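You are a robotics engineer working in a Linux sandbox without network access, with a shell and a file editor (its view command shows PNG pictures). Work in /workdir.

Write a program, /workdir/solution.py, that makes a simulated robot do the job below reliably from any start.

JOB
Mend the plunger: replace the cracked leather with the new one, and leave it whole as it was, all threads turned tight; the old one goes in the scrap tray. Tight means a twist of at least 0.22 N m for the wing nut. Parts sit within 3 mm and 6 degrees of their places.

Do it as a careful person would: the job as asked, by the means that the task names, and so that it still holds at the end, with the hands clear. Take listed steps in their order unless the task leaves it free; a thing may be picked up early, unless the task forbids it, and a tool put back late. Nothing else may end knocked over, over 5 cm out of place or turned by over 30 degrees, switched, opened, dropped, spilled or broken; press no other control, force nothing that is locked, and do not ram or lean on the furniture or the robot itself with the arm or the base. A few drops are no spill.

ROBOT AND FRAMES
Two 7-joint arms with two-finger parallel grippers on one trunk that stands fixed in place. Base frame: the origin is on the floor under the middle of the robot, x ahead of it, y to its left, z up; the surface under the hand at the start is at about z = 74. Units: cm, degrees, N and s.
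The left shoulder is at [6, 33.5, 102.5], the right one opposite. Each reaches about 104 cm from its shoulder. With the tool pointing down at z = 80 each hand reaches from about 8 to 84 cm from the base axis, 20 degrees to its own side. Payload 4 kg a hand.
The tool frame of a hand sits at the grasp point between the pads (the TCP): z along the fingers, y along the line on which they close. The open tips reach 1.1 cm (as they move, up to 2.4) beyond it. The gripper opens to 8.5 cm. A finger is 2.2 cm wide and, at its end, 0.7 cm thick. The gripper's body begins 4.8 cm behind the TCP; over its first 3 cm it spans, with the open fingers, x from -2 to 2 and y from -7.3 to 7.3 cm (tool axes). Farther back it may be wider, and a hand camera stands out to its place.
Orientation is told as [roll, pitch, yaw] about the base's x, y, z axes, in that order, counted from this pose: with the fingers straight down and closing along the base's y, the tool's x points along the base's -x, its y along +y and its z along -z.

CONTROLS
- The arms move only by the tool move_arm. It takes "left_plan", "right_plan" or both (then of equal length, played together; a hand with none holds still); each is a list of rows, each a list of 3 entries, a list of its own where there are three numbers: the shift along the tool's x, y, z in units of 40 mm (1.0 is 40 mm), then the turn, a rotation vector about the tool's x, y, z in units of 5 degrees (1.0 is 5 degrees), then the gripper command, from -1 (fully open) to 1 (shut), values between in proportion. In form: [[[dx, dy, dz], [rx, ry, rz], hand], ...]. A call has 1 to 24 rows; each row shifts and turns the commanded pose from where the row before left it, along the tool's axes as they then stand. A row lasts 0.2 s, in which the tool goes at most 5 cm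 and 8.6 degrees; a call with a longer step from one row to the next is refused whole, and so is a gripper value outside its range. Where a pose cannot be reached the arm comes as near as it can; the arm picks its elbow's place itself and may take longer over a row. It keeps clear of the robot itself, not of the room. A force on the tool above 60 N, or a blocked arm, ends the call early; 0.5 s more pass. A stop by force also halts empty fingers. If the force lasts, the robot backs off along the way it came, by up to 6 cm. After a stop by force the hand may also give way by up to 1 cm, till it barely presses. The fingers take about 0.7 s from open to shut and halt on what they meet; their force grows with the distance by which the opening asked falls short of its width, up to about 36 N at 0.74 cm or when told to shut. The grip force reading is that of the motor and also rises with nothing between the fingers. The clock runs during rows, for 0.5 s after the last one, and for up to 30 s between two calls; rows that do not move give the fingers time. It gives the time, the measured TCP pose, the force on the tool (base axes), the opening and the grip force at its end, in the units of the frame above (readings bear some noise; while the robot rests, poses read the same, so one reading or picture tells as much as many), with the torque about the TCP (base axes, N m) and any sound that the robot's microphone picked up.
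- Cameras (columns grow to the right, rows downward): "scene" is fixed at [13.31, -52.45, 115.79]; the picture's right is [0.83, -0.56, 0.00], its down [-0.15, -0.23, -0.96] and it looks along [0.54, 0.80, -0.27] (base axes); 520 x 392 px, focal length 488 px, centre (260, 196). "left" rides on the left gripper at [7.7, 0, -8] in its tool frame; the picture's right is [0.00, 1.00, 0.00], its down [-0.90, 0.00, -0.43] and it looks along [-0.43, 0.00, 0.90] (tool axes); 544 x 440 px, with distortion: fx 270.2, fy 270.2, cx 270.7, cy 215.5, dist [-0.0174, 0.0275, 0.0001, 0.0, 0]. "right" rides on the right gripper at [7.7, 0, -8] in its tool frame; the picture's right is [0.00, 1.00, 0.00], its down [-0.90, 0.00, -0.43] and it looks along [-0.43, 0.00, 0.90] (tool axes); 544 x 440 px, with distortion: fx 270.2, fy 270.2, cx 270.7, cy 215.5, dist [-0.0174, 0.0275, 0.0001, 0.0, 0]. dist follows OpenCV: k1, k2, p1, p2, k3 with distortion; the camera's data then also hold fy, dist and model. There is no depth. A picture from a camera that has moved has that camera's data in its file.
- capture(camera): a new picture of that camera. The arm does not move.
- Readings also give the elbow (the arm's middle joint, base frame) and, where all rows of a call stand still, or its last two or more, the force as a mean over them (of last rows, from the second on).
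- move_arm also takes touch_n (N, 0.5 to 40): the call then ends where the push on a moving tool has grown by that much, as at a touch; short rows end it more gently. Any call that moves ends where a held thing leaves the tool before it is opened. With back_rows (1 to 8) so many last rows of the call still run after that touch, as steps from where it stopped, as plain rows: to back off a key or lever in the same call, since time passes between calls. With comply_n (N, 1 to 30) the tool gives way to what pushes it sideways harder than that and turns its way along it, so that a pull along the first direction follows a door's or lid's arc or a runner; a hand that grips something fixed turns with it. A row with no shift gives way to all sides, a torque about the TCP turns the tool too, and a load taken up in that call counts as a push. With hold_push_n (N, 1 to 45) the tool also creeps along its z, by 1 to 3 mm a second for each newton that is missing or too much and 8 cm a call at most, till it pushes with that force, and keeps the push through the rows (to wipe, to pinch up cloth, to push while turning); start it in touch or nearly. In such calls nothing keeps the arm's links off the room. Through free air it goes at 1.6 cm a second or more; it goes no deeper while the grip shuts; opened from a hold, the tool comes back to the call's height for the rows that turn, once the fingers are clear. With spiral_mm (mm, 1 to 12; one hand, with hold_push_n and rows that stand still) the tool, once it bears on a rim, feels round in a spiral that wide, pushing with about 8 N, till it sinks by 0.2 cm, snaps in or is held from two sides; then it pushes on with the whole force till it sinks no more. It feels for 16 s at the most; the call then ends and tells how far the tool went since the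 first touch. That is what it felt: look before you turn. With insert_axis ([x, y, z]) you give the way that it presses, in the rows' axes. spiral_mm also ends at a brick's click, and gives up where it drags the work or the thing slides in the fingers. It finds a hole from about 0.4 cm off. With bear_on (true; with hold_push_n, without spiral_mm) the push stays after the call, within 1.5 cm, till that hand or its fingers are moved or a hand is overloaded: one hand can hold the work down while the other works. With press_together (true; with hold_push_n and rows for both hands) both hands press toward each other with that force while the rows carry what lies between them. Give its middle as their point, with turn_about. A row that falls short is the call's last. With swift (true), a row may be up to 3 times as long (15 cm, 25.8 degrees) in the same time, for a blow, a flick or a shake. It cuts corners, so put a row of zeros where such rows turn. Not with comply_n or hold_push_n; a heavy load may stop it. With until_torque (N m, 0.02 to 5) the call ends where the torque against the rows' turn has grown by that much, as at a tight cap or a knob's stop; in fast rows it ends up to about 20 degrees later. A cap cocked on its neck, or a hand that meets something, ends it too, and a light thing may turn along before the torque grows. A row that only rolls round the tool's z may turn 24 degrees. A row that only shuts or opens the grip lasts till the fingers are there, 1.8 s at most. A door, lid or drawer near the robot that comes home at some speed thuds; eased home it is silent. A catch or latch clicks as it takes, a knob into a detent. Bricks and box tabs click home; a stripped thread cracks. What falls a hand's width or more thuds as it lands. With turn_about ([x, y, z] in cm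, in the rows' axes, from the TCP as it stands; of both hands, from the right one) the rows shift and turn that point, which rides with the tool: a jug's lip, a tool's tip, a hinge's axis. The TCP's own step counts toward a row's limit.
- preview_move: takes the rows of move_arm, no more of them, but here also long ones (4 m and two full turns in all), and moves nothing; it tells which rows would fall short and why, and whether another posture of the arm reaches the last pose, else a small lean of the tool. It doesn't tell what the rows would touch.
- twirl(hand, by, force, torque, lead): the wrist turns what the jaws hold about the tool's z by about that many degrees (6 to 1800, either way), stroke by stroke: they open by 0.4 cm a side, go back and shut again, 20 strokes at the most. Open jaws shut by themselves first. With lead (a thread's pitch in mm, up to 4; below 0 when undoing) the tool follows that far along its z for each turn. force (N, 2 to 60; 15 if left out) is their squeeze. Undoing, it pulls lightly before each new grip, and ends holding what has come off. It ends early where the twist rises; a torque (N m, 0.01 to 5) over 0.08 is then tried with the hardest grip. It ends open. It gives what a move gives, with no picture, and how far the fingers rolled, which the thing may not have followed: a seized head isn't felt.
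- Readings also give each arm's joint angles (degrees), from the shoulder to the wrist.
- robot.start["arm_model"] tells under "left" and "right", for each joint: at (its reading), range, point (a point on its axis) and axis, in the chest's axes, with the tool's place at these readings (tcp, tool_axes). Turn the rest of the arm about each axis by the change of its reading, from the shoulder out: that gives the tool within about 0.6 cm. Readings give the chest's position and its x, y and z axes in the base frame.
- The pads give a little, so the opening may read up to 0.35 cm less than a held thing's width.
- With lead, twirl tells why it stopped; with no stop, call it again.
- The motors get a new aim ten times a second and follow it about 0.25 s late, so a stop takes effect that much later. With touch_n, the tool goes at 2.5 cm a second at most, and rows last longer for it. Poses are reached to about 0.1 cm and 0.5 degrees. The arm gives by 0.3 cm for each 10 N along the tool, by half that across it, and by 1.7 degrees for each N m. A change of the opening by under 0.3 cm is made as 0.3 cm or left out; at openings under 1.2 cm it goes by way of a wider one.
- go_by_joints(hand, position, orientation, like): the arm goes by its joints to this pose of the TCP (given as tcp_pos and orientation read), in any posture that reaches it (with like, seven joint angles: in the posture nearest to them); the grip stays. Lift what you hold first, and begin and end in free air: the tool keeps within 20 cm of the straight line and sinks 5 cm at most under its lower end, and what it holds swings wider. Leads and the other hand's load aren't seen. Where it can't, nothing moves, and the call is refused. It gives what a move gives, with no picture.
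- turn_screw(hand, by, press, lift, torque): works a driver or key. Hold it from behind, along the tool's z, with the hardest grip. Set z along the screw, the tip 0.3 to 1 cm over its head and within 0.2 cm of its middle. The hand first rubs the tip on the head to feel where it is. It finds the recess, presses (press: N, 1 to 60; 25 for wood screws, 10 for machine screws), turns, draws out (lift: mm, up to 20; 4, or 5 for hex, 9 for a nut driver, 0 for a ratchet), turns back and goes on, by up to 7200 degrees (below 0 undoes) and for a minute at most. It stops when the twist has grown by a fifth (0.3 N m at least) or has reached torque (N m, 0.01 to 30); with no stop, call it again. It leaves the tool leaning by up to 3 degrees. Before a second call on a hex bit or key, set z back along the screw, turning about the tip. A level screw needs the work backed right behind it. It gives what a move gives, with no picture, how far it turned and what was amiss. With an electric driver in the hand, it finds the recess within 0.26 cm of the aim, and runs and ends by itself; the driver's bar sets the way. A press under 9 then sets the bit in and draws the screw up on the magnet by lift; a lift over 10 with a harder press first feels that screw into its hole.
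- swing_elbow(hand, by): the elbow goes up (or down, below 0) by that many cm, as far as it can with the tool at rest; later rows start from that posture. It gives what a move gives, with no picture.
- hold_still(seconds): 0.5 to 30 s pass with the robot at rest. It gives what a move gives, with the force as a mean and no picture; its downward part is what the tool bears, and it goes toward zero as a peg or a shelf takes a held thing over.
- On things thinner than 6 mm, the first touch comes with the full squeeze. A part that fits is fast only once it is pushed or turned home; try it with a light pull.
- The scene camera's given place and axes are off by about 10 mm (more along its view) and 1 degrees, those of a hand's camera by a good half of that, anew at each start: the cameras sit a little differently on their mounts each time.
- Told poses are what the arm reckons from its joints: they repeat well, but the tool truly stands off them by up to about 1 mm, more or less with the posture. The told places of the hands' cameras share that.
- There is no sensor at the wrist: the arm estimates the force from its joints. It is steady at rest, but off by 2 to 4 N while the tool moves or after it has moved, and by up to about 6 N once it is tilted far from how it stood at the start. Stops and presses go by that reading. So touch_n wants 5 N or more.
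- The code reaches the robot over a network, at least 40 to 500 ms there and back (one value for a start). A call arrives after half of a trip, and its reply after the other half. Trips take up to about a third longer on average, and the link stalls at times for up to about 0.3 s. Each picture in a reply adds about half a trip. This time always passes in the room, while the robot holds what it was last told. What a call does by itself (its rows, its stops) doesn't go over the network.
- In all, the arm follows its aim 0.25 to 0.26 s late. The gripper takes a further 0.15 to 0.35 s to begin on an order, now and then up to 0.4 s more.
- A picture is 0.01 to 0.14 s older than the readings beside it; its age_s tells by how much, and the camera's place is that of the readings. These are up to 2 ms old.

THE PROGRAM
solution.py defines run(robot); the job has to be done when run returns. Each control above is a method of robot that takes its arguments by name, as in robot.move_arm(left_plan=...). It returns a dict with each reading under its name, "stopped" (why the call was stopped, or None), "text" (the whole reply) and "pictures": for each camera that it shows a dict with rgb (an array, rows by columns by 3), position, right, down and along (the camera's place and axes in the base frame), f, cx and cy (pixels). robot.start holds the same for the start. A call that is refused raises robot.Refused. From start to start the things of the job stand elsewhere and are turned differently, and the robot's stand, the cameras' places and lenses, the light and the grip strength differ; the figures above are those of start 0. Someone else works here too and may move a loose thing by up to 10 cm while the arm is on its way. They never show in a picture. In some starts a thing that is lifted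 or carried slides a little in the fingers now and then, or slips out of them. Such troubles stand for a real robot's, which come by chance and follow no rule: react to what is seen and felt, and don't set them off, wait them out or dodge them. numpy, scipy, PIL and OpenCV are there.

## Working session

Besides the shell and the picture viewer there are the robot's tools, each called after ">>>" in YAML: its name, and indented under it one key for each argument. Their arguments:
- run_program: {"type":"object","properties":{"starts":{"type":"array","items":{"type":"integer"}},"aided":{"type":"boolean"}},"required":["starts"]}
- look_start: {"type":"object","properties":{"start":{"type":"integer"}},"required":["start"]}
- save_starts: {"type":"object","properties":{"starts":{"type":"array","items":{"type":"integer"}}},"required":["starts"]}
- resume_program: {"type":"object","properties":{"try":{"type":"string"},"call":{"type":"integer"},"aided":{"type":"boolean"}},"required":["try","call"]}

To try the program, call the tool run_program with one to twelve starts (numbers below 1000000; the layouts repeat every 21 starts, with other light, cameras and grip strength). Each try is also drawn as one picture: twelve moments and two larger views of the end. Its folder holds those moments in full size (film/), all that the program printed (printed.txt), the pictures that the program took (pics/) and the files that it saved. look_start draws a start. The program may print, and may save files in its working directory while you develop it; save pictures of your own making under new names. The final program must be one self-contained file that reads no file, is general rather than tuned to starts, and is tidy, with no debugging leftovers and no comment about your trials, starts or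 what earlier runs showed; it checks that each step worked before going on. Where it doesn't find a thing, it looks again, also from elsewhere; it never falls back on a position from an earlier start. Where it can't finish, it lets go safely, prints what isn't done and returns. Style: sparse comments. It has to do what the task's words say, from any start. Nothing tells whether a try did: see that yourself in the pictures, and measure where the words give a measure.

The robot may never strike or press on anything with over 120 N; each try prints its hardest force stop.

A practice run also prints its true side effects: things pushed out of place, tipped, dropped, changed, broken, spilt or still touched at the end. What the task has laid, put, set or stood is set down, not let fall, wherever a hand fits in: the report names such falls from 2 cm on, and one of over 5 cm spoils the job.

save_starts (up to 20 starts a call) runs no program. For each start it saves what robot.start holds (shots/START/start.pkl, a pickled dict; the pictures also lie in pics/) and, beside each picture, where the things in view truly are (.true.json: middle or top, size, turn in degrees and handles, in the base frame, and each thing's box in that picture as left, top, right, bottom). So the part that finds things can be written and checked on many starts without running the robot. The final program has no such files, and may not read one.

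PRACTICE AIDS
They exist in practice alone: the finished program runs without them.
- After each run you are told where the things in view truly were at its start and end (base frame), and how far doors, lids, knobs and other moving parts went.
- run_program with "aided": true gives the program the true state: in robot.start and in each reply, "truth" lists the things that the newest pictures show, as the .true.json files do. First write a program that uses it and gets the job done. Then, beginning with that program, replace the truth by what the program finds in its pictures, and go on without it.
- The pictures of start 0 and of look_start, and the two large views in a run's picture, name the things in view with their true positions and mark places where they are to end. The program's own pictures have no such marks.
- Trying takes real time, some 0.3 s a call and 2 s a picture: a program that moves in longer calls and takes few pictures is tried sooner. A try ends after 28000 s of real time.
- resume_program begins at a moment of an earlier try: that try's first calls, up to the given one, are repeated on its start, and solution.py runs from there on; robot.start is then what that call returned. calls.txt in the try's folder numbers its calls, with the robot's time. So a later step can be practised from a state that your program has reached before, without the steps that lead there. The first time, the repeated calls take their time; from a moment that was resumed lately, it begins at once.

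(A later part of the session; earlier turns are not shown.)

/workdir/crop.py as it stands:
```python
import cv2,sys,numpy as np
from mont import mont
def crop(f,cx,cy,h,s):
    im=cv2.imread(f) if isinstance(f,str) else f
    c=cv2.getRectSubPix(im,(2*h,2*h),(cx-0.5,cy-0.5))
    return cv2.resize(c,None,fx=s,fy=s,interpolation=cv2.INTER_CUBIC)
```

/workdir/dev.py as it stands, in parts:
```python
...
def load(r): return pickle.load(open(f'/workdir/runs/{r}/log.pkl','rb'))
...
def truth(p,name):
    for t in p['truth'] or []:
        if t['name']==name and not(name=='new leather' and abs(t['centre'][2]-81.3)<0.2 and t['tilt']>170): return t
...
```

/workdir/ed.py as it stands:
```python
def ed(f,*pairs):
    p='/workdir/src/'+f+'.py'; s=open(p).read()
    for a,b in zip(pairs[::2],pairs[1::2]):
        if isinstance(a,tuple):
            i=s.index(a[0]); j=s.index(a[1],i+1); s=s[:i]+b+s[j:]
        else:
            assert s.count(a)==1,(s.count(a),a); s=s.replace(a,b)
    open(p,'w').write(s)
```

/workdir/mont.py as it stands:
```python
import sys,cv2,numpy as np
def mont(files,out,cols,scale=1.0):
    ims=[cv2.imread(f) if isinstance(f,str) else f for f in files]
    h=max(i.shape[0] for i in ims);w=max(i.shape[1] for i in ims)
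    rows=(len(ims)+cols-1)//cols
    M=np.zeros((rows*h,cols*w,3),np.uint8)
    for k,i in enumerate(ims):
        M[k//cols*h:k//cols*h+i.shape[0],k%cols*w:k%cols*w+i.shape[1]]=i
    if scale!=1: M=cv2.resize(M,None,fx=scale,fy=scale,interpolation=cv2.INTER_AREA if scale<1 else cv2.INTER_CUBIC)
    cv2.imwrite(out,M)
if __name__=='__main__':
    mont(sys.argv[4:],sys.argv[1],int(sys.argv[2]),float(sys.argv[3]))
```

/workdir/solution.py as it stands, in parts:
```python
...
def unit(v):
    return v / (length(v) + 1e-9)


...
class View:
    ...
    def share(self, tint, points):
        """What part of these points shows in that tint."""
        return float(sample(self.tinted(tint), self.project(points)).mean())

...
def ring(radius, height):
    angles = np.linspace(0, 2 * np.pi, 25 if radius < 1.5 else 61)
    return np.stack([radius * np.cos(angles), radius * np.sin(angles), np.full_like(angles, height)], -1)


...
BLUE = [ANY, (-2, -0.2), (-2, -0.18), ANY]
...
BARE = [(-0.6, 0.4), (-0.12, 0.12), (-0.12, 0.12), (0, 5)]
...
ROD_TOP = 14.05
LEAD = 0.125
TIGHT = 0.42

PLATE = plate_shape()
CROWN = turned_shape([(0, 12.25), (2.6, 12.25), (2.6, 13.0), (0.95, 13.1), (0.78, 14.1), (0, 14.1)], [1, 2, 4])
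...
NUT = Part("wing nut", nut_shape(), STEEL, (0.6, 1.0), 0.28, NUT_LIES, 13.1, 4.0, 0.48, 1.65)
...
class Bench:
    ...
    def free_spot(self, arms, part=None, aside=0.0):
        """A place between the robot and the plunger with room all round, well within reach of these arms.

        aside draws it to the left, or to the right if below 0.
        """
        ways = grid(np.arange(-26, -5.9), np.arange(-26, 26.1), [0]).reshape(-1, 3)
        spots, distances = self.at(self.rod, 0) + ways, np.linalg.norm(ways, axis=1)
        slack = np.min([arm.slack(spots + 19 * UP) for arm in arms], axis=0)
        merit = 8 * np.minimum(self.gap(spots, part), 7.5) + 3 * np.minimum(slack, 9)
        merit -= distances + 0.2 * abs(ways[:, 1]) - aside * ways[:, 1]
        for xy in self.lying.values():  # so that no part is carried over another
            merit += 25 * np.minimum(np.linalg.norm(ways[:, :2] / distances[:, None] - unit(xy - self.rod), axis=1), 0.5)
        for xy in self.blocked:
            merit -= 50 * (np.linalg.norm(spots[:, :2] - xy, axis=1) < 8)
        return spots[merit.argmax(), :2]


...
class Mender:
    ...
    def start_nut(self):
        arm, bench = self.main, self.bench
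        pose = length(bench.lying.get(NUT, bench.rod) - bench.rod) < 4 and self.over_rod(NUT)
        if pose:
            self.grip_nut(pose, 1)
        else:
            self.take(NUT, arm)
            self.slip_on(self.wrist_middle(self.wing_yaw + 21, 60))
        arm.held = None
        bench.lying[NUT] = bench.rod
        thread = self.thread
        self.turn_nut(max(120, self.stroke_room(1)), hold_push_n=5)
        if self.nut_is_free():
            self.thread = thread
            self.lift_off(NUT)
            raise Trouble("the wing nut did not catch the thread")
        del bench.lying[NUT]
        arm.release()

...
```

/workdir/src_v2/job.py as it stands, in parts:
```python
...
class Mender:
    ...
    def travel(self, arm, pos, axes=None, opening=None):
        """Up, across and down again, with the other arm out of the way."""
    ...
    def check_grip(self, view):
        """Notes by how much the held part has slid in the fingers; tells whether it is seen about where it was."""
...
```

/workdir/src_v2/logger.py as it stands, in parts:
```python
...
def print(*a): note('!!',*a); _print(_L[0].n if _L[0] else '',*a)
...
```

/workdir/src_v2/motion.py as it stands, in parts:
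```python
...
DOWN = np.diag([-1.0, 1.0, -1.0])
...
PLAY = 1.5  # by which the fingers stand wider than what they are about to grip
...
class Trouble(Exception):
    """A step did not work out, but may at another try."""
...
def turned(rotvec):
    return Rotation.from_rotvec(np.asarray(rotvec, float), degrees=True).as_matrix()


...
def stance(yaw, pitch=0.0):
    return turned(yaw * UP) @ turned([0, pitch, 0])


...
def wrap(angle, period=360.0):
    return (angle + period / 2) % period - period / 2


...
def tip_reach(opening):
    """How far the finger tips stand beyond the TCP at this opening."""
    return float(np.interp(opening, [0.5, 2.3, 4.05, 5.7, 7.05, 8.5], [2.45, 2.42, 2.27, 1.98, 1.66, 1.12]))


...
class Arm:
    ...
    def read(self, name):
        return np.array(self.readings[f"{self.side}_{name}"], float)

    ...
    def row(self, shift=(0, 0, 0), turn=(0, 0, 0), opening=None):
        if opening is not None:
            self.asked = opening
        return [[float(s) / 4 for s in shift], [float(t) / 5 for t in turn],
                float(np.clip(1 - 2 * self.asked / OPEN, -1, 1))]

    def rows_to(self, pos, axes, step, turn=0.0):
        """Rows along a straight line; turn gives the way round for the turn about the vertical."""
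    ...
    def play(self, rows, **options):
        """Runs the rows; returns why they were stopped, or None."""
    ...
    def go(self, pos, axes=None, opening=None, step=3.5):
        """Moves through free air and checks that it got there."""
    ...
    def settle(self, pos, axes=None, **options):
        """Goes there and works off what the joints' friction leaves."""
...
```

>>> resume_program:
  try: "029_start32"
  call: 374
  aided: true

```text
start 32: the program ran to its end; ended at 824 s after 74 calls; force stops 0; side effects: pl nut is still touched; picture: runs/030_start32/film.png
truly, at the start (base frame, cm): new leather middle [58.0, -10.0, 81.3], turned -90.0 degrees; plunger spacer middle [58.0, -10.0, 82.8], turned -90.0 degrees; new leather middle [52.9, -23.2, 74.8], turned -51.0 degrees; plunger follower middle [58.0, -10.0, 85.0], turned -90.0 degrees; nylon guide disc middle [58.0, -10.0, 86.6], turned -90.0 degrees; wing nut middle [58.0, -10.0, 88.2], turned -90.0 degrees; cracked leather middle [58.0, -10.0, 84.3], turned -90.0 degrees; scrap top [59.0, 17.0, 74.4], turned -90.0 degrees
truly, at the end (base frame, cm): new leather middle [58.0, -10.0, 81.3], turned -90.0 degrees; plunger spacer middle [58.0, -10.0, 82.8], turned -90.0 degrees; new leather middle [58.0, -9.9, 84.3], turned -41.0 degrees; plunger follower middle [58.0, -9.9, 85.0], turned -90.0 degrees; nylon guide disc middle [58.0, -10.0, 86.6], turned -60.0 degrees; wing nut middle [58.0, -10.0, 88.3], turned -10.0 degrees; cracked leather middle [38.1, -5.0, 74.8], turned -90.0 degrees; scrap top [59.0, 17.0, 74.4], turned -90.0 degrees; plunger leaflet middle [81.4, -15.5, 87.3], turned -80.0 degrees; scrap tray middle [59.0, 17.0, 75.2], turned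 -90.0 degrees
1 open -174.0/0.02/-84
13 -174.9/0.03/-84 -175.9/0.01/-84 -176.9/-0.02/-84 -175.9/0.01/-84 -174.9/0.03/-84 -173.9/0.04/-84 -172.9/0.06/-84 -171.9/0.10/-84 -170.9/0.11/-84 -171.9/0.12/-84 -172.9/0.10/-84 -173.9/0.07/-84
14 shut -173.9/0.26/-84
74 -174.2/0.42/-85 -174.9/0.40/-85 -175.6/0.38/-85 -176.3/0.17/-85 -176.9/0.35/-85 -177.5/0.37/-85 -177.6/0.30/-85 -177.3/-0.03/-85 -176.5/-0.19/-85 -175.7/0.03/-85 -175.0/-0.21/-85 -174.3/-0.15/-84 -173.6/-0.27/-84 -172.9/-0.33/-84 -172.2/-0.20/-83 -171.6/-0.09/-83 -170.8/-0.04/-82 -170.0/0.11/-82 -169.5/0.00/-81 -168.6/-0.22/-80 -165.7/0.08/-78 -162.4/-0.01/-74 -159.4/-0.13/-71 -156.7/0.10/-69 -153.7/-0.09/-66 -150.4/0.12/-63 -147.5/-0.01/-60 -144.5/0.00/-57 -141.6/-0.02/-54 -138.5/-0.02/-51 -135.5/-0.01/-48 -132.3/0.02/-44 -129.7/-0.02/-42 -126.7/0.00/-39 -129.2/0.09/-41 -132.2/0.05/-44 -135.2/0.02/-47 -138.2/0.07/-50 -141.3/-0.01/-41 -144.4/0.02/-44 -147.3/0.03/-47 -150.1/0.04/-50 -153.4/-0.01/1 -156.3/0.03/-2 -159.2/0.06/-5 -162.2/0.03/-8 -165.3/0.04/-11 -168.3/0.03/-14 -169.2/0.04/-15 -170.2/0.01/-16 -171.1/0.02/-17 -172.1/0.03/-18 -173.4/0.02/-19 -174.3/0.01/-20 -175.3/0.04/-21 -176.3/0.01/-22 -177.2/0.02/-23 -178.2/0.01/-24 -179.1/-0.01/-9 179.9/-0.03/-10
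```

```bash
cd /workdir && python - <<'EOF'
from dev import *
for c in load('030_start32')['calls']:
    if c['n'] in list(range(13,20))+list(range(46,60))+[72,73,74]:
        t=truth(c,'wing nut'); d=truth(c,'nylon guide disc')
        print(c['n'],c['t'],c['right_tcp_pos'],c['right_orientation'],c['right_ft_force'],c['right_moment'],c['right_width'],c['right_grasp_force'],t['centre'],t['yaw'],d['yaw'],c['stopped'] or '')
print(t); print(c['text'])
EOF
```

```text
13 742.8 [57.96, -10.0, 89.84] [0.0, 0.2, -173.9] [1.1, -0.2, 0.6] [-0.01, 0.12, 0.07] 5.68 0.0 [58.0, -10.0, 88.2] -84.0 -90.0 
14 744.8 [57.96, -10.01, 89.86] [0.0, 0.2, -173.9] [0.6, -0.1, 1.3] [-0.19, 0.11, 0.26] 4.0 37.6 [58.0, -10.0, 88.2] -84.0 -90.0 
15 746.1 [57.95, -10.01, 89.86] [0.0, 0.2, -174.2] [1.2, -0.4, 0.5] [0.07, 0.12, 0.42] 4.0 38.0 [58.0, -10.0, 88.2] -85.0 -90.0 
16 747.5 [57.95, -10.01, 89.86] [-0.1, 0.2, -174.9] [0.8, 0.1, 0.4] [-0.23, 0.1, 0.4] 4.0 37.8 [58.0, -10.0, 88.2] -85.0 -91.0 
17 748.8 [57.95, -10.01, 89.86] [-0.1, 0.2, -175.6] [0.5, 0.3, 0.9] [-0.31, 0.08, 0.38] 4.0 38.1 [58.0, -10.0, 88.2] -85.0 -91.0 
18 750.1 [57.95, -10.01, 89.86] [-0.1, 0.2, -176.3] [0.4, 0.2, 0.2] [0.13, 0.09, 0.17] 4.0 37.5 [58.0, -10.0, 88.2] -85.0 -91.0 
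19 751.4 [57.95, -10.01, 89.86] [-0.2, 0.2, -176.9] [0.1, -0.1, 1.1] [-0.21, -0.02, 0.35] 4.0 38.4 [58.0, -10.0, 88.2] -85.0 -91.0 
46 787.2 [57.97, -10.05, 89.86] [0.2, 0.1, -132.3] [-0.3, 1.1, 0.3] [-0.34, -0.14, 0.02] 4.0 37.7 [58.0, -10.0, 88.2] -44.0 -90.0 
47 788.5 [57.97, -10.05, 89.86] [0.2, 0.0, -129.7] [-2.9, -0.3, 0.6] [-0.34, -0.3, -0.02] 4.0 37.5 [58.0, -10.0, 88.2] -42.0 -90.0 
48 789.9 [57.97, -10.05, 89.86] [0.2, 0.0, -126.7] [-2.3, 0.5, 0.6] [-0.43, -0.18, 0.0] 4.0 37.6 [58.0, -10.0, 88.2] -39.0 -90.0 
49 791.2 [57.97, -10.05, 89.86] [0.2, 0.0, -129.2] [0.5, 1.8, 0.6] [-0.41, -0.02, 0.09] 4.0 37.7 [58.0, -10.0, 88.2] -41.0 -90.0 
50 792.5 [57.97, -10.05, 89.86] [0.2, 0.0, -132.2] [1.1, 1.7, -0.2] [-0.31, 0.06, 0.05] 4.0 37.5 [58.0, -10.0, 88.2] -44.0 -90.0 
51 793.8 [57.97, -10.05, 89.86] [0.2, 0.0, -135.2] [0.3, 2.2, -1.0] [-0.33, -0.01, 0.02] 4.0 37.7 [58.0, -10.0, 88.2] -47.0 -91.0 
52 795.1 [57.96, -10.04, 89.86] [0.2, 0.0, -138.2] [1.2, 2.7, 0.2] [-0.45, 0.15, 0.07] 4.0 37.4 [58.0, -10.0, 88.2] -50.0 -91.0 
53 796.5 [57.96, -10.04, 89.87] [0.2, 0.0, -141.3] [2.1, 2.1, 0.6] [-0.35, 0.28, -0.01] 4.0 36.6 [58.0, -10.0, 88.2] -41.0 -91.0 
54 797.8 [57.95, -10.04, 89.87] [0.1, 0.5, -144.4] [2.1, 2.0, 0.7] [-0.41, 0.22, 0.02] 4.0 36.8 [58.0, -10.0, 88.2] -44.0 -91.0 
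55 799.1 [57.95, -10.04, 89.87] [0.2, 0.5, -147.3] [0.6, 1.5, 0.1] [-0.29, 0.04, 0.03] 4.0 37.3 [58.0, -10.0, 88.2] -47.0 -91.0 
56 800.5 [57.95, -10.04, 89.87] [0.2, 0.5, -150.1] [0.8, 0.9, 0.2] [-0.16, 0.11, 0.04] 4.0 36.9 [58.0, -10.0, 88.2] -50.0 -91.0 
57 801.5 [57.96, -10.02, 89.87] [0.2, 0.5, -153.4] [1.2, 2.3, 0.5] [-0.37, 0.17, -0.01] 2.84 0.0 [58.0, -10.0, 88.3] 1.0 -62.0 stopped in row 3 (right hand): the held thing left the tool; the commanded pose is now the measured one
58 802.8 [57.96, -10.02, 89.86] [0.2, 0.5, -156.3] [0.3, 1.0, 0.0] [-0.27, 0.06, 0.03] 1.76 37.5 [58.0, -10.0, 88.3] -2.0 -62.0 
59 804.1 [57.95, -10.02, 89.86] [0.2, 0.5, -159.2] [-0.2, 0.1, -1.0] [-0.09, 0.03, 0.06] 1.76 38.2 [58.0, -10.0, 88.3] -5.0 -62.0 
72 821.2 [57.95, -10.0, 89.87] [0.2, 0.5, -178.2] [0.2, 1.6, 0.1] [-0.36, 0.02, 0.01] 1.72 37.7 [58.0, -10.0, 88.2] -24.0 -62.0 
73 822.5 [57.97, -10.01, 89.91] [0.1, 0.5, -179.1] [0.4, 2.0, 1.5] [-0.46, 0.08, -0.01] 1.72 37.9 [58.0, -10.0, 88.3] -9.0 -60.0 
74 823.8 [57.97, -10.01, 89.9] [0.2, 0.5, 179.9] [0.2, 1.9, 3.0] [-0.46, 0.07, -0.03] 1.72 37.7 [58.0, -10.0, 88.3] -10.0 -60.0 
{'name': 'wing nut', 'centre': [58.0, -10.0, 88.3], 'size': [4.0, 1.9, 2.3], 'yaw': -10.0, 'tilt': 0, 'foot_top_z': [87.1, 89.4]}
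t: 823.8
left_tcp_pos: [36.24, 40.46, 104.36]
left_orientation: [-0.1, 0.3, 35.2]
left_ft_force: [1.4, -2.1, -0.8]
left_mean force: [1.4, -2.05, -0.77]
left_moment: [0.41, 0.17, -0.1]
left_width: 8.48
left_grasp_force: 0.0
left_joint angles: [10.3, 1.1, 25.3, 106.1, -0.7, 73.2, 160.0]
left_elbow: [7.2, 33.4, 144.49]
right_tcp_pos: [57.97, -10.01, 89.9]
right_orientation: [0.2, 0.5, 179.9]
right_ft_force: [0.2, 1.9, 3.0]
right_mean force: [0.24, 1.93, 2.77]
right_moment: [-0.46, 0.07, -0.03]
right_width: 1.72
right_grasp_force: 37.7
right_joint angles: [37.5, 43.0, 25.9, 73.5, -18.5, 67.1, -10.8]
right_elbow: [29.29, -15.9, 133.01]
right joints allow a turn about the tool's z of: [190.0, -230.0]
chest position: [-0.01, -0.03, 102.49]
chest axes: [[1.0, 0.0, 0.0], [0.0, 1.0, 0.0], [0.0, 0.0, 1.0]]
```

```bash
cd /workdir && python - <<'EOF'
from ed import ed
ed('job','''            if not self.check_grip(view) or abs(arm.level_pitch) > 15:
                raise Trouble("the cracked''','''            if self.check_grip(view) and abs(arm.level_pitch) > 15:
                raise Trouble("the cracked''')
EOF
python - <<'EOF'
import json,glob,numpy as np
for s in range(21):
    T={}
    for f in glob.glob(f'/workdir/shots/{s}/pics/*.true.json'):
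        d=json.load(open(f)); d=d if isinstance(d,list) else d.get('things',d)
        for t in d:
            if t['name']=='new leather' and t['centre'][2]>78: continue
            T[t['name']]=t
    if 'wing nut' in T:
        r=np.array(T['wing nut']['centre']); c=T.get('plunger leaflet'); n=T.get('new leather')
        print(s,r[:2],'card',c and ((c['centre']-r).round(1)[:2],c['size'],c['yaw'],c['tilt'],c.get('foot_top_z')),'new',n and (n['centre']-r).round(1)[:2],[k for k in T if not any(w in k for w in('plunger','leather','nut','disc','scrap'))])
EOF
```

```text
0 [58.  5.] card None new [ -0.7 -11. ] []
1 [ 58. -10.] card None new [  4.3 -12.9] []
2 [ 68. -10.] card None new [ -4.6 -23.5] []
3 [ 58. -10.] card None new [-11.6  -0.3] []
4 [58.  5.] card None new [  2.7 -21.7] []
5 [ 68. -10.] card None new [  2.6 -14. ] []
6 [58. -5.] card None new [-1.7 12.1] []
7 [ 58. -10.] card None new [13.5  0.1] []
8 [ 68. -10.] card None new [ -4.6 -12.3] []
9 [63.  5.] card None new [ -0.6 -15.8] []
10 [68. -5.] card None new [ -2.7 -15.2] []
11 [ 58. -10.] card None new [ -5.1 -13.2] []
12 [58. -5.] card None new [  4.5 -10.2] []
13 [63. -5.] card None new [ -6.7 -15.4] []
14 [ 68. -10.] card None new [ -3.5 -18. ] []
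15 [58. -5.] card None new [12.8 -4.4] []
16 [ 63. -10.] card None new [ -5.8 -11.4] []
17 [63.  0.] card None new [  3.  -17.4] []
18 [ 58. -15.] card None new [  1.  -20.8] []
19 [58.  5.] card None new [-16.8  -2. ] []
```

View /workdir/runs/029_start28/film.png

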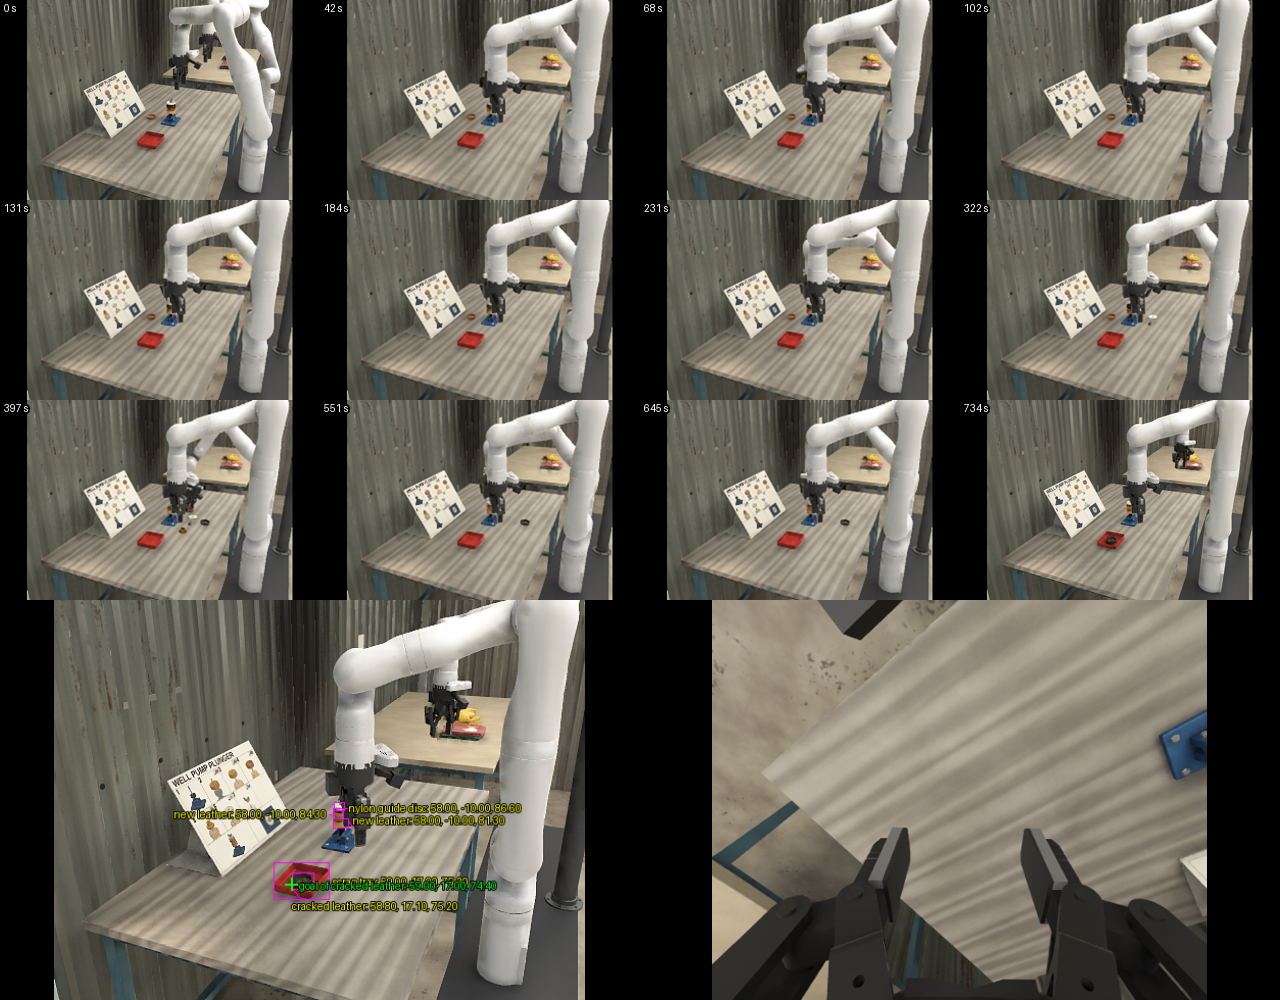

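```bash
cd /workdir && cat > card.py <<'EOF'
from dev import *
for r in sys.argv[1:]:
    r=os.path.basename(r); L=load(r); C=L['calls']
    t=next((truth(c,'plunger leaflet') for c in C if truth(c,'plunger leaflet')),None); rod=next(truth(c,'plunger spacer') for c in C if truth(c,'plunger spacer'))['centre']
    if not t: print(r,'no card'); continue
    ax=stance(t['yaw']+90)@turned([0,28,0]); m=(99,)
    for c in C:
        s=c['side']; pos=np.array(c[s+'_tcp_pos']); A=Rotation.from_euler('xyz',c[s+'_orientation'],degrees=True).as_matrix()@DOWN; half=c[s+'_width']/2; tip=tip_reach(2*half)
        b=np.array([(0.6, half + 0.4, tip - 0.5, 0.5),(0, half + 1.3, -5.5, 2.1),(0, 0, -9, 4.3), (0, 0, -15, 4.8), (7.7, 2, -9.5, 3.0)]); b=np.vstack([b,b*[1,-1,1,1]])
        q=(pos+b[:,:3]@A.T-t['centre'])@ax; d=np.linalg.norm(np.maximum(abs(q)-[0,15,15],0),axis=1)-b[:,3]
        m=min(m,(round(d.min(),1),c['n'],int(d.argmin())%5,c[s+'_tcp_pos'],c[s+'_orientation'][2]))
    print(r,(np.array(t['centre'])-rod)[:2],t['yaw'],m)
print(t)
EOF
python card.py runs/029_* runs/022_start{1,2,8,9,12,17,18,19}
```

```text
029_start21 [26.4  0.8] -91.0 (np.float64(17.0), 210, 1, [57.36, -6.03, 76.19], -29.8)
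029_start24 [24.3  7. ] -96.0 (np.float64(15.5), 174, 0, [57.68, -9.08, 84.5], 110.2)
029_start25 [24.6 -2.3] -93.0 (np.float64(7.8), 213, 1, [67.86, -21.03, 76.17], -9.9)
029_start26 [20.7 -1.9] -84.0 (np.float64(11.0), 206, 1, [70.64, -24.0, 76.16], -10.1)
029_start27 [31.5 -7.5] -87.0 (np.float64(21.4), 166, 1, [57.68, -3.99, 84.44], 110.5)
029_start28 [32.1 11.2] -91.0 (np.float64(8.4), 207, 0, [71.26, -9.67, 76.29], -50.0)
029_start31 [25.  10.2] -90.0 (np.float64(15.9), 412, 1, [69.03, 21.93, 76.77], 11.5)
029_start32 [23.4 -5.5] -80.0 (np.float64(12.8), 170, 1, [57.57, -9.13, 84.23], 109.0)
029_start34 [24.3  3. ] -76.0 (np.float64(13.7), 396, 1, [63.86, 22.13, 76.58], 10.6)
029_start35 [ 18.  -10.9] -100.0 (np.float64(12.0), 207, 1, [64.55, -28.17, 76.12], -20.0)
029_start36 [30.3  8.1] -86.0 (np.float64(7.5), 204, 0, [70.8, -9.36, 76.11], -60.0)
029_start37 [24.7 -2.4] -106.0 (np.float64(16.7), 174, 0, [62.79, -9.08, 84.57], 109.3)
022_start1 [29.4  5.2] -86.0 (np.float64(17.5), 194, 1, [62.22, -22.89, 76.18], -11.2)
022_start2 [24.8  5.6] -80.0 (np.float64(14.0), 377, 1, [69.0, 17.12, 76.68], 7.4)
022_start8 [ 19.8 -13.5] -104.0 (np.float64(14.9), 152, 0, [67.65, -9.14, 84.41], 110.6)
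022_start9 [25.4  5. ] -94.0 (np.float64(16.6), 359, 1, [63.87, 32.06, 76.67], 21.6)
022_start12 [24.7 11.7] -94.0 (np.float64(8.0), 196, 4, [62.57, -15.16, 76.19], -124.0)
022_start17 [23.2 11.3] -91.0 (np.float64(14.1), 386, 1, [63.9, 26.95, 76.65], 15.7)
022_start18 [26.2 -9.8] -100.0 (np.float64(14.4), 197, 1, [58.98, -35.91, 76.19], -24.8)
022_start19 [26.5 -8.8] -93.0 (np.float64(18.5), 183, 1, [57.57, 5.91, 84.47], 109.7)
{'name': 'plunger leaflet', 'centre': [84.5, -3.8, 87.3], 'size': [42.0, 19.3, 26.5], 'yaw': -93.0, 'tilt': 0, 'foot_top_z': [74.0, 100.5]}
```

```bash
cd /workdir && python - <<'EOF'
from ed import ed
ed('motion','def go(self, pos, axes=None, opening=None, step=3.5):','def go(self, pos, axes=None, opening=None, **options):',
'''            stop = self.play(self.rows_to(pos, axes, step, about + wrap(yaw - self.yaw - about)) + [self.row()])
''','''            rows = self.rows_to(pos, axes, 3.5, about + wrap(yaw - self.yaw - about))
            stop = self.play(rows + [self.row()], **options)
''','''    def settle(self, pos, axes=None, **options):
        """Goes there and works off what the joints' friction leaves."""
        self.go(pos, axes, **options)''','''    def settle(self, pos, axes=None):
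        """Goes there and works off what the joints' friction leaves."""
        self.go(pos, axes)''')
ed('job','def travel(self, arm, pos, axes=None, opening=None):','def travel(self, arm, pos, axes=None, opening=None, **options):',
'''        arm.go(pos, axes, opening)

    def lift''','''        arm.go(pos, axes, opening, **options)

    def lift''','max(width + PLAY, 6.0))','max(width + PLAY, 6.0), touch_n=15)')
EOF
cat > final.sh <<'EOF'
cd /workdir; cat src/motion.py src/vision.py src/parts.py src/bench.py src/job.py | grep -v -E '^\s+note\(' > solution.py; python -m pyflakes solution.py; python -c "import solution"
EOF
sh final.sh; wc -l solution.py; awk 'length>120{print FILENAME": "FNR": "$0}' solution.py; grep -n -E "note|truth|open\(|pickle|step=" solution.py | cut -c1-140; python - <<'EOF'
import re,collections
s=open('/workdir/solution.py').read()
names=re.findall(r'def (\w+)',s)+re.findall(r'^([A-Z_]+)\b',s,re.M)
print([n for n in names if len(re.findall(r'\b'+n+r'\b',s))<2])
EOF
```

```text
1300 solution.py
solution.py: 703:             if part is not NUT or view.share(BARE, middle + ring(3.5, 0)) + view.share(BLUE, middle + ring(3.5, 0)) > 0.45:
solution.py: 761:             merit += 25 * np.minimum(np.linalg.norm(ways[:, :2] / distances[:, None] - unit(xy - self.rod), axis=1), 0.5)
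solution.py: 922:         """The hand and its axes: this hand and upright if it can be, but leaning where the part is to be turned over."""
189:    def roll_rows(self, angle, step=12.0):
251:    def feel(self, pos, force=6.0, step=0.25):
320:def offsets_within(*halves, step=0.1):
681:            score, *pose = view.search(shape, poses, offsets_within(1.3, 1.3, 0, step=0.13), [1, 1, 0, 0, 0, spin])
868:        while self.view_from(arm, xy).share(BARE, bench.at(xy, 0) + offsets_within(2.5, 2.5, 0, step=0.5)) < 0.9:
874:        if not arm.lower(bench.table - 3, force=8, step=0.3):
960:        if hand.lower(pos[2], step=0.5) and hand.pos[2] > pos[2] + 0.1:
1031:                merit += 10 * view.share(BARE, bench.at(xy, 0) + offsets_within(3, 4, 0, step=0.5) @ stance(-arm.yaw))
1062:        if arm.lower(pos[2], step=0.5) and arm.pos[2] > pos[2] + 0.25:
1070:        if arm.lower(self.bench.table + ROD_TOP + 0.6 + part.hang, force=40, step=0.5):
1081:        if arm.feel(pos, force=10, step=0.5) and length(arm.pos - pos) > 0.5:
1127:                arm.lower(self.cruise, force=30, step=0.5)
1184:    def turn_nut(self, angle, step=12.0, **options):
['run']
python3.13: No module named pyflakes
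```

```bash
cd /workdir && python - <<'EOF'
from ed import ed
ed('bench','''            if part is not NUT or view.share(BARE, middle + ring(3.5, 0)) + view.share(BLUE, middle + ring(3.5, 0)) > 0.45:
''','''            if part is not NUT or sum(view.share(ground, middle + ring(3.5, 0)) for ground in (BARE, BLUE)) > 0.45:
''','''        for xy in self.lying.values():  # so that no part is carried over another
            merit += 25 * np.minimum(np.linalg.norm(ways[:, :2] / distances[:, None] - unit(xy - self.rod), axis=1), 0.5)
''','''        directions = ways[:, :2] / distances[:, None]
        for xy in self.lying.values():  # so that no part is carried over another
            merit += 25 * np.minimum(np.linalg.norm(directions - unit(xy - self.rod), axis=1), 0.5)
''')
ed('job','"""The hand and its axes: this hand and upright if it can be, but leaning where the part is to be turned over."""','"""The hand and its axes: this hand and upright if it can be, but leaning to turn the part over."""',
'self.wing_yaw + 21, 60','self.wing_yaw + THREAD_START, 60')
ed('parts','''LEAD = 0.125
TIGHT = 0.42
''','''LEAD = 0.125
THREAD_START = 21  # the wings' yaw as the nut goes on, counted from that of the tight nut
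TIGHT = 0.42  # well over the 0.22 N m asked, as the arm only estimates its torque
''')
EOF
sh final.sh 2>/dev/null; awk 'length>120{print FNR": "$0}' solution.py; grep -c "" solution.py; grep -n "#" solution.py | grep -v -- "----" | cut -c1-170; cp solution.py final_v1.py
```

```text
1302
12:PLAY = 1.5  # by which the fingers stand wider than what they are about to grip
13:PITCH_RANGE = (-45, 75)  # in which the hand keeps off the table
14:RIGHTABLE = PITCH_RANGE[1] + 62  # a part set down with up to 62 degrees of tilt settles upright
116:        self.mount = np.zeros(6)  # shift and turn of the hand's camera from its told pose
118:        self.load_foot, self.load_axes = np.zeros(3), DOWN  # pose of the held part in the tool's frame
556:    patch: tuple  # radius and height of a ring on it that shows the tint
557:    match: float  # the agreement from which it counts as seen
558:    lies: list    # tilts, and rolls about its own axis, at which it can lie on a flat top
559:    seat: float   # height of its foot over the table when it is on the plunger
560:    width: float  # where it is gripped when it stands upright
561:    bite: float   # height of the finger tips over its foot then
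562:    waist: float  # height of its widest place, where it is gripped otherwise
581:# Ranges of log brightness, log red/green and log green/blue against the table, and of fine detail.
597:THREAD_START = 21  # the wings' yaw as the nut goes on, counted from that of the tight nut
598:TIGHT = 0.42  # well over the 0.22 N m asked, as the arm only estimates its torque
626:        self.blocked = []  # places that proved not to be free
627:        self.decoys = []  # places where something was mistaken for the nut
762:        for xy in self.lying.values():  # so that no part is carried over another
776:        self.thread = 0.0  # degrees by which the nut stands short of its seat
994:        # Small changes along the line of sight, across the pads or in tilt are below what one view can tell.
```

>>> run_program:
  starts: [20,43,44,50,51,54,59,60,61,49,57,48]

```text
start 20: the program ran to its end; ended at 712 s after 395 calls; force stops 0; side effects: none; picture: runs/031_start20/film.png
truly, at the start (base frame, cm): new leather middle [58.0, -15.0, 81.3], turned -90.0 degrees; plunger spacer middle [58.0, -15.0, 82.8], turned -90.0 degrees; new leather middle [56.1, -29.1, 74.8], turned 29.0 degrees; plunger follower middle [58.0, -15.0, 85.0], turned -90.0 degrees; nylon guide disc middle [58.0, -15.0, 86.6], turned -90.0 degrees; wing nut middle [58.0, -15.0, 88.2], turned -90.0 degrees; cracked leather middle [58.0, -15.0, 84.3], turned -90.0 degrees; scrap top [59.0, 12.0, 74.4], turned -90.0 degrees; scrap tray middle [59.0, 12.0, 75.2], turned -90.0 degrees; plunger leaflet middle [82.3, -22.4, 87.3], turned -104.0 degrees
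truly, at the end (base frame, cm): new leather middle [58.0, -15.0, 81.3], turned -90.0 degrees; cracked leather middle [58.8, 12.1, 75.2], turned -86.0 degrees; scrap top [59.0, 12.0, 74.4], turned -90.0 degrees
The plunger is mended and the cracked leather is in the scrap tray.

start 43: the program ran to its end; ended at 732 s after 405 calls; force stops 0; side effects: none; picture: runs/031_start43/film.png
truly, at the start (base frame, cm): new leather middle [58.0, -10.0, 81.3], turned -90.0 degrees; plunger spacer middle [58.0, -10.0, 82.8], turned -90.0 degrees; new leather middle [62.3, -22.9, 74.8], turned 67.0 degrees; plunger follower middle [58.0, -10.0, 85.0], turned -90.0 degrees; nylon guide disc middle [58.0, -10.0, 86.6], turned -90.0 degrees; wing nut middle [58.0, -10.0, 88.2], turned -90.0 degrees; cracked leather middle [58.0, -10.0, 84.3], turned -90.0 degrees; scrap top [59.0, 17.0, 74.4], turned -90.0 degrees; scrap tray middle [59.0, 17.0, 75.2], turned -90.0 degrees
truly, at the end (base frame, cm): new leather middle [58.0, -10.0, 81.3], turned -90.0 degrees; plunger spacer middle [58.0, -10.0, 82.8], turned -90.0 degrees; new leather middle [58.0, -10.0, 84.3], turned 76.0 degrees; plunger follower middle [58.0, -10.0, 85.0], turned -91.0 degrees; nylon guide disc middle [57.9, -9.9, 86.6], turned -95.0 degrees; wing nut middle [58.0, -10.0, 88.2], turned -92.0 degrees; cracked leather middle [58.9, 17.1, 75.2], turned -79.0 degrees; scrap top [59.0, 17.0, 74.4], turned -90.0 degrees; scrap tray middle [59.0, 17.0, 75.2], turned -90.0 degrees
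The plunger is mended and the cracked leather is in the scrap tray.

start 44: the program ran to its end; ended at 770 s after 398 calls; force stops 0; side effects: none; picture: runs/031_start44/film.png
truly, at the start (base frame, cm): new leather middle [68.0, -10.0, 81.3], turned -90.0 degrees; plunger spacer middle [68.0, -10.0, 82.8], turned -90.0 degrees; new leather middle [63.4, -33.5, 74.8], turned -40.0 degrees; plunger follower middle [68.0, -10.0, 85.0], turned -90.0 degrees; nylon guide disc middle [68.0, -10.0, 86.6], turned -90.0 degrees; wing nut middle [68.0, -10.0, 88.2], turned -90.0 degrees; cracked leather middle [68.0, -10.0, 84.3], turned -90.0 degrees; scrap top [69.0, 17.0, 74.4], turned -90.0 degrees
truly, at the end (base frame, cm): new leather middle [68.0, -10.0, 81.3], turned -90.0 degrees; plunger spacer middle [68.0, -10.0, 82.8], turned -90.0 degrees; new leather middle [68.0, -10.0, 84.3], turned -22.0 degrees; plunger follower middle [68.0, -10.0, 85.0], turned -90.0 degrees; nylon guide disc middle [68.0, -10.0, 86.6], turned -88.0 degrees; wing nut middle [68.0, -10.0, 88.2], turned -87.0 degrees; cracked leather middle [68.7, 17.0, 75.2], turned -81.0 degrees; scrap top [69.0, 17.0, 74.4], turned -90.0 degrees
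The plunger is mended and the cracked leather is in the scrap tray.

start 50: the program ran to its end; ended at 799 s after 403 calls; force stops 0; side effects: none; picture: runs/031_start50/film.png
truly, at the start (base frame, cm): new leather middle [68.0, -10.0, 81.3], turned -90.0 degrees; plunger spacer middle [68.0, -10.0, 82.8], turned -90.0 degrees; new leather middle [63.4, -22.3, 74.8], turned 84.0 degrees; plunger follower middle [68.0, -10.0, 85.0], turned -90.0 degrees; nylon guide disc middle [68.0, -10.0, 86.6], turned -90.0 degrees; wing nut middle [68.0, -10.0, 88.2], turned -90.0 degrees; cracked leather middle [68.0, -10.0, 84.3], turned -90.0 degrees; scrap top [69.0, 17.0, 74.4], turned -90.0 degrees
truly, at the end (base frame, cm): new leather middle [68.0, -10.0, 81.3], turned -90.0 degrees; plunger spacer middle [68.1, -10.0, 82.8], turned -89.0 degrees; new leather middle [68.0, -10.0, 84.3], turned 93.0 degrees; plunger follower middle [68.0, -10.0, 85.0], turned -94.0 degrees; nylon guide disc middle [68.0, -10.0, 86.6], turned -90.0 degrees; wing nut middle [68.0, -10.0, 88.2], turned 83.0 degrees; cracked leather middle [68.8, 17.1, 75.2], turned -81.0 degrees; scrap top [69.0, 17.0, 74.4], turned -90.0 degrees
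Setback: the fingers lost their hold on the nut's wings.
The plunger is mended and the cracked leather is in the scrap tray.

start 51: the program ran to its end; ended at 834 s after 408 calls; force stops 0; side effects: none; picture: runs/031_start51/film.png
truly, at the start (base frame, cm): new leather middle [63.0, 5.0, 81.3], turned -90.0 degrees; plunger spacer middle [63.0, 5.0, 82.8], turned -90.0 degrees; new leather middle [62.4, -10.8, 74.8], turned 99.0 degrees; plunger follower middle [63.0, 5.0, 85.0], turned -90.0 degrees; nylon guide disc middle [63.0, 5.0, 86.6], turned -90.0 degrees; wing nut middle [63.0, 5.0, 88.2], turned -90.0 degrees; cracked leather middle [63.0, 5.0, 84.3], turned -90.0 degrees; scrap top [64.0, 32.0, 74.4], turned -90.0 degrees
truly, at the end (base frame, cm): new leather middle [63.1, 5.0, 81.3], turned -90.0 degrees; cracked leather middle [63.9, 31.9, 75.2], turned -76.0 degrees; scrap top [64.0, 32.0, 74.4], turned -90.0 degrees; scrap tray middle [64.0, 32.0, 75.2], turned -90.0 degrees
Setback: the follower slipped out of the fingers.
The plunger is mended and the cracked leather is in the scrap tray.

start 54: the program ran to its end; ended at 743 s after 403 calls; force stops 0; side effects: none; picture: runs/031_start54/film.png
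truly, at the start (base frame, cm): new leather middle [58.0, -5.0, 81.3], turned -90.0 degrees; plunger spacer middle [58.0, -5.0, 82.8], turned -90.0 degrees; new leather middle [62.5, -15.2, 74.8], turned 151.0 degrees; plunger follower middle [58.0, -5.0, 85.0], turned -90.0 degrees; nylon guide disc middle [58.0, -5.0, 86.6], turned -90.0 degrees; wing nut middle [58.0, -5.0, 88.2], turned -90.0 degrees; cracked leather middle [58.0, -5.0, 84.3], turned -90.0 degrees; scrap top [59.0, 22.0, 74.4], turned -90.0 degrees; scrap tray middle [59.0, 22.0, 75.2], turned -90.0 degrees
truly, at the end (base frame, cm): new leather middle [58.0, -4.9, 81.3], turned -90.0 degrees; plunger spacer middle [58.1, -5.0, 82.8], turned -90.0 degrees; new leather middle [58.0, -5.0, 84.3], turned 0.0 degrees; plunger follower middle [58.0, -5.0, 85.0], turned -91.0 degrees; nylon guide disc middle [57.9, -5.0, 86.6], turned -88.0 degrees; wing nut middle [58.0, -5.0, 88.2], turned -88.0 degrees; cracked leather middle [58.7, 21.9, 75.2], turned -80.0 degrees; scrap top [59.0, 22.0, 74.4], turned -90.0 degrees; scrap tray middle [59.0, 22.0, 75.2], turned -90.0 degrees
The plunger is mended and the cracked leather is in the scrap tray.

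start 59: the program ran to its end; ended at 838 s after 450 calls; force stops 0; side effects: none; picture: runs/031_start59/film.png
truly, at the start (base frame, cm): new leather middle [63.0, 0.0, 81.3], turned -90.0 degrees; plunger spacer middle [63.0, 0.0, 82.8], turned -90.0 degrees; new leather middle [66.0, -17.4, 74.8], turned -72.0 degrees; plunger follower middle [63.0, 0.0, 85.0], turned -90.0 degrees; nylon guide disc middle [63.0, 0.0, 86.6], turned -90.0 degrees; wing nut middle [63.0, 0.0, 88.2], turned -90.0 degrees; cracked leather middle [63.0, 0.0, 84.3], turned -90.0 degrees; scrap top [64.0, 27.0, 74.4], turned -90.0 degrees; scrap tray middle [64.0, 27.0, 75.2], turned -90.0 degrees
truly, at the end (base frame, cm): new leather middle [63.0, 0.0, 81.3], turned -90.0 degrees; plunger spacer middle [63.0, 0.0, 82.8], turned -90.0 degrees; new leather middle [63.0, 0.0, 84.3], turned -62.0 degrees; plunger follower middle [63.1, 0.0, 85.0], turned -103.0 degrees; nylon guide disc middle [63.0, 0.0, 86.6], turned -90.0 degrees; wing nut middle [63.0, 0.0, 88.2], turned -87.0 degrees; cracked leather middle [64.0, 26.9, 75.2], turned -70.0 degrees; scrap top [64.0, 27.0, 74.4], turned -90.0 degrees; scrap tray middle [64.0, 27.0, 75.2], turned -90.0 degrees
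Setback: the follower slipped out of the fingers.
Setback: the follower slipped out of the fingers.
Setback: the follower slipped out of the fingers.
The plunger is mended and the cracked leather is in the scrap tray.

start 60: the program ran to its end; ended at 853 s after 404 calls; force stops 0; side effects: none; picture: runs/031_start60/film.png
truly, at the start (base frame, cm): new leather middle [58.0, -15.0, 81.3], turned -90.0 degrees; plunger spacer middle [58.0, -15.0, 82.8], turned -90.0 degrees; new leather middle [59.0, -35.8, 74.8], turned 27.0 degrees; plunger follower middle [58.0, -15.0, 85.0], turned -90.0 degrees; nylon guide disc middle [58.0, -15.0, 86.6], turned -90.0 degrees; wing nut middle [58.0, -15.0, 88.2], turned -90.0 degrees; cracked leather middle [58.0, -15.0, 84.3], turned -90.0 degrees; scrap top [59.0, 12.0, 74.4], turned -90.0 degrees; scrap tray middle [59.0, 12.0, 75.2], turned -90.0 degrees
truly, at the end (base frame, cm): new leather middle [58.0, -15.0, 81.3], turned -90.0 degrees; plunger spacer middle [58.0, -15.0, 82.8], turned -90.0 degrees; new leather middle [58.0, -15.0, 84.3], turned 54.0 degrees; plunger follower middle [58.0, -15.0, 85.0], turned -90.0 degrees; nylon guide disc middle [58.0, -15.0, 86.6], turned -91.0 degrees; wing nut middle [58.0, -15.0, 88.2], turned -102.0 degrees; cracked leather middle [58.9, 12.0, 75.2], turned -88.0 degrees; scrap top [59.0, 12.0, 74.4], turned -90.0 degrees
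The plunger is mended and the cracked leather is in the scrap tray.

start 61: the program ran to its end; ended at 802 s after 398 calls; force stops 0; side effects: none; picture: runs/031_start61/film.png
truly, at the start (base frame, cm): new leather middle [58.0, 5.0, 81.3], turned -90.0 degrees; plunger spacer middle [58.0, 5.0, 82.8], turned -90.0 degrees; new leather middle [41.2, 3.0, 74.8], turned 174.0 degrees; plunger follower middle [58.0, 5.0, 85.0], turned -90.0 degrees; nylon guide disc middle [58.0, 5.0, 86.6], turned -90.0 degrees; wing nut middle [58.0, 5.0, 88.2], turned -90.0 degrees; cracked leather middle [58.0, 5.0, 84.3], turned -90.0 degrees; scrap top [59.0, 32.0, 74.4], turned -90.0 degrees
truly, at the end (base frame, cm): new leather middle [58.0, 5.0, 81.3], turned -90.0 degrees; plunger spacer middle [58.0, 5.0, 82.8], turned -90.0 degrees; new leather middle [58.0, 5.0, 84.3], turned 175.0 degrees; plunger follower middle [58.0, 5.0, 85.0], turned -92.0 degrees; nylon guide disc middle [58.0, 5.0, 86.6], turned -91.0 degrees; wing nut middle [58.0, 5.0, 88.2], turned -100.0 degrees; cracked leather middle [58.9, 32.0, 75.2], turned -69.0 degrees; scrap top [59.0, 32.0, 74.4], turned -90.0 degrees; scrap tray middle [59.0, 32.0, 75.2], turned -90.0 degrees
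The plunger is mended and the cracked leather is in the scrap tray.

start 49: the program ran to its end; ended at 873 s after 450 calls; force stops 0; side effects: none; picture: runs/031_start49/film.png
truly, at the start (base frame, cm): new leather middle [58.0, -10.0, 81.3], turned -90.0 degrees; plunger spacer middle [58.0, -10.0, 82.8], turned -90.0 degrees; new leather middle [71.5, -9.9, 74.8], turned -33.0 degrees; plunger follower middle [58.0, -10.0, 85.0], turned -90.0 degrees; nylon guide disc middle [58.0, -10.0, 86.6], turned -90.0 degrees; wing nut middle [58.0, -10.0, 88.2], turned -90.0 degrees; cracked leather middle [58.0, -10.0, 84.3], turned -90.0 degrees; scrap top [59.0, 17.0, 74.4], turned -90.0 degrees
truly, at the end (base frame, cm): new leather middle [58.0, -10.0, 81.3], turned -90.0 degrees; plunger spacer middle [58.0, -10.0, 82.8], turned -90.0 degrees; new leather middle [57.9, -10.0, 84.3], turned 21.0 degrees; plunger follower middle [58.0, -10.0, 85.0], turned -116.0 degrees; nylon guide disc middle [58.0, -10.0, 86.6], turned -95.0 degrees; wing nut middle [58.0, -10.0, 88.2], turned -91.0 degrees; cracked leather middle [58.9, 17.1, 75.2], turned -91.0 degrees; scrap top [59.0, 17.0, 74.4], turned -90.0 degrees; scrap tray middle [59.0, 17.0, 75.2], turned -90.0 degrees
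Setback: the follower does not part from the leather.
Setback: the follower slipped out of the fingers.
The plunger is mended and the cracked leather is in the scrap tray.

start 57: the program ran to its end; ended at 888 s after 406 calls; force stops 0; side effects: none; picture: runs/031_start57/film.png
truly, at the start (base frame, cm): new leather middle [58.0, -5.0, 81.3], turned -90.0 degrees; plunger spacer middle [58.0, -5.0, 82.8], turned -90.0 degrees; new leather middle [70.8, -9.4, 74.8], turned 4.0 degrees; plunger follower middle [58.0, -5.0, 85.0], turned -90.0 degrees; nylon guide disc middle [58.0, -5.0, 86.6], turned -90.0 degrees; wing nut middle [58.0, -5.0, 88.2], turned -90.0 degrees; cracked leather middle [58.0, -5.0, 84.3], turned -90.0 degrees; scrap top [59.0, 22.0, 74.4], turned -90.0 degrees; scrap tray middle [59.0, 22.0, 75.2], turned -90.0 degrees
truly, at the end (base frame, cm): new leather middle [58.0, -5.0, 81.3], turned -90.0 degrees; plunger spacer middle [58.0, -5.0, 82.8], turned -91.0 degrees; new leather middle [57.9, -5.0, 84.3], turned 64.0 degrees; plunger follower middle [58.0, -5.0, 85.0], turned -90.0 degrees; nylon guide disc middle [57.9, -5.0, 86.6], turned -90.0 degrees; wing nut middle [58.0, -5.0, 88.2], turned -86.0 degrees; cracked leather middle [59.0, 22.0, 75.2], turned -81.0 degrees; scrap top [59.0, 22.0, 74.4], turned -90.0 degrees; scrap tray middle [59.0, 22.0, 75.2], turned -90.0 degrees
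The plunger is mended and the cracked leather is in the scrap tray.

start 48: the program ran to its end; ended at 782 s after 402 calls; force stops 0; side effects: none; picture: runs/031_start48/film.png
truly, at the start (base frame, cm): new leather middle [58.0, -5.0, 81.3], turned -90.0 degrees; plunger spacer middle [58.0, -5.0, 82.8], turned -90.0 degrees; new leather middle [56.3, 7.2, 74.8], turned -110.0 degrees; plunger follower middle [58.0, -5.0, 85.0], turned -90.0 degrees; nylon guide disc middle [58.0, -5.0, 86.6], turned -90.0 degrees; wing nut middle [58.0, -5.0, 88.2], turned -90.0 degrees; cracked leather middle [58.0, -5.0, 84.3], turned -90.0 degrees; scrap top [59.0, 22.0, 74.4], turned -90.0 degrees; scrap tray middle [59.0, 22.0, 75.2], turned -90.0 degrees
truly, at the end (base frame, cm): new leather middle [58.0, -5.0, 81.3], turned -90.0 degrees; plunger spacer middle [58.0, -5.0, 82.8], turned -90.0 degrees; new leather middle [58.0, -5.0, 84.3], turned -110.0 degrees; plunger follower middle [58.0, -5.0, 85.0], turned -90.0 degrees; nylon guide disc middle [58.0, -5.0, 86.6], turned -92.0 degrees; wing nut middle [58.0, -5.0, 88.2], turned -89.0 degrees; cracked leather middle [58.7, 22.0, 75.2], turned -80.0 degrees; scrap top [59.0, 22.0, 74.4], turned -90.0 degrees; scrap tray middle [59.0, 22.0, 75.2], turned -90.0 degrees
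The plunger is mended and the cracked leather is in the scrap tray.
```

```bash
cd /workdir && ls runs/031_start50 runs/031_start50/film; ls runs/031_start50/pics | wc -l; ls runs/031_start50/pics | tail -8; sed -n 255,262p runs/031_start50/calls.txt | cut -c1-260; cat runs/031_start50/printed.txt
```

```text
runs/031_start50:
calls.txt
film
film.png
pics
printed.txt
solution.py

runs/031_start50/film:
00_0s.png
01_41s.png
02_70s.png
03_109s.png
04_139s.png
05_194s.png
06_249s.png
07_344s.png
08_427s.png
09_588s.png
10_693s.png
11_799s.png
140
434_left.json
434_left.png
436_left.json
436_left.png
446_left.json
446_left.png
453_left.json
453_left.png
255 492.8 s capture
256 494.5 s move_arm
257 496.4 s move_arm
258 497.6 s move_arm
259 499.4 s move_arm
260 501.3 s move_arm
261 503.3 s move_arm
262 504.4 s move_arm
Setback: the fingers lost their hold on the nut's wings.
The plunger is mended and the cracked leather is in the scrap tray.
```

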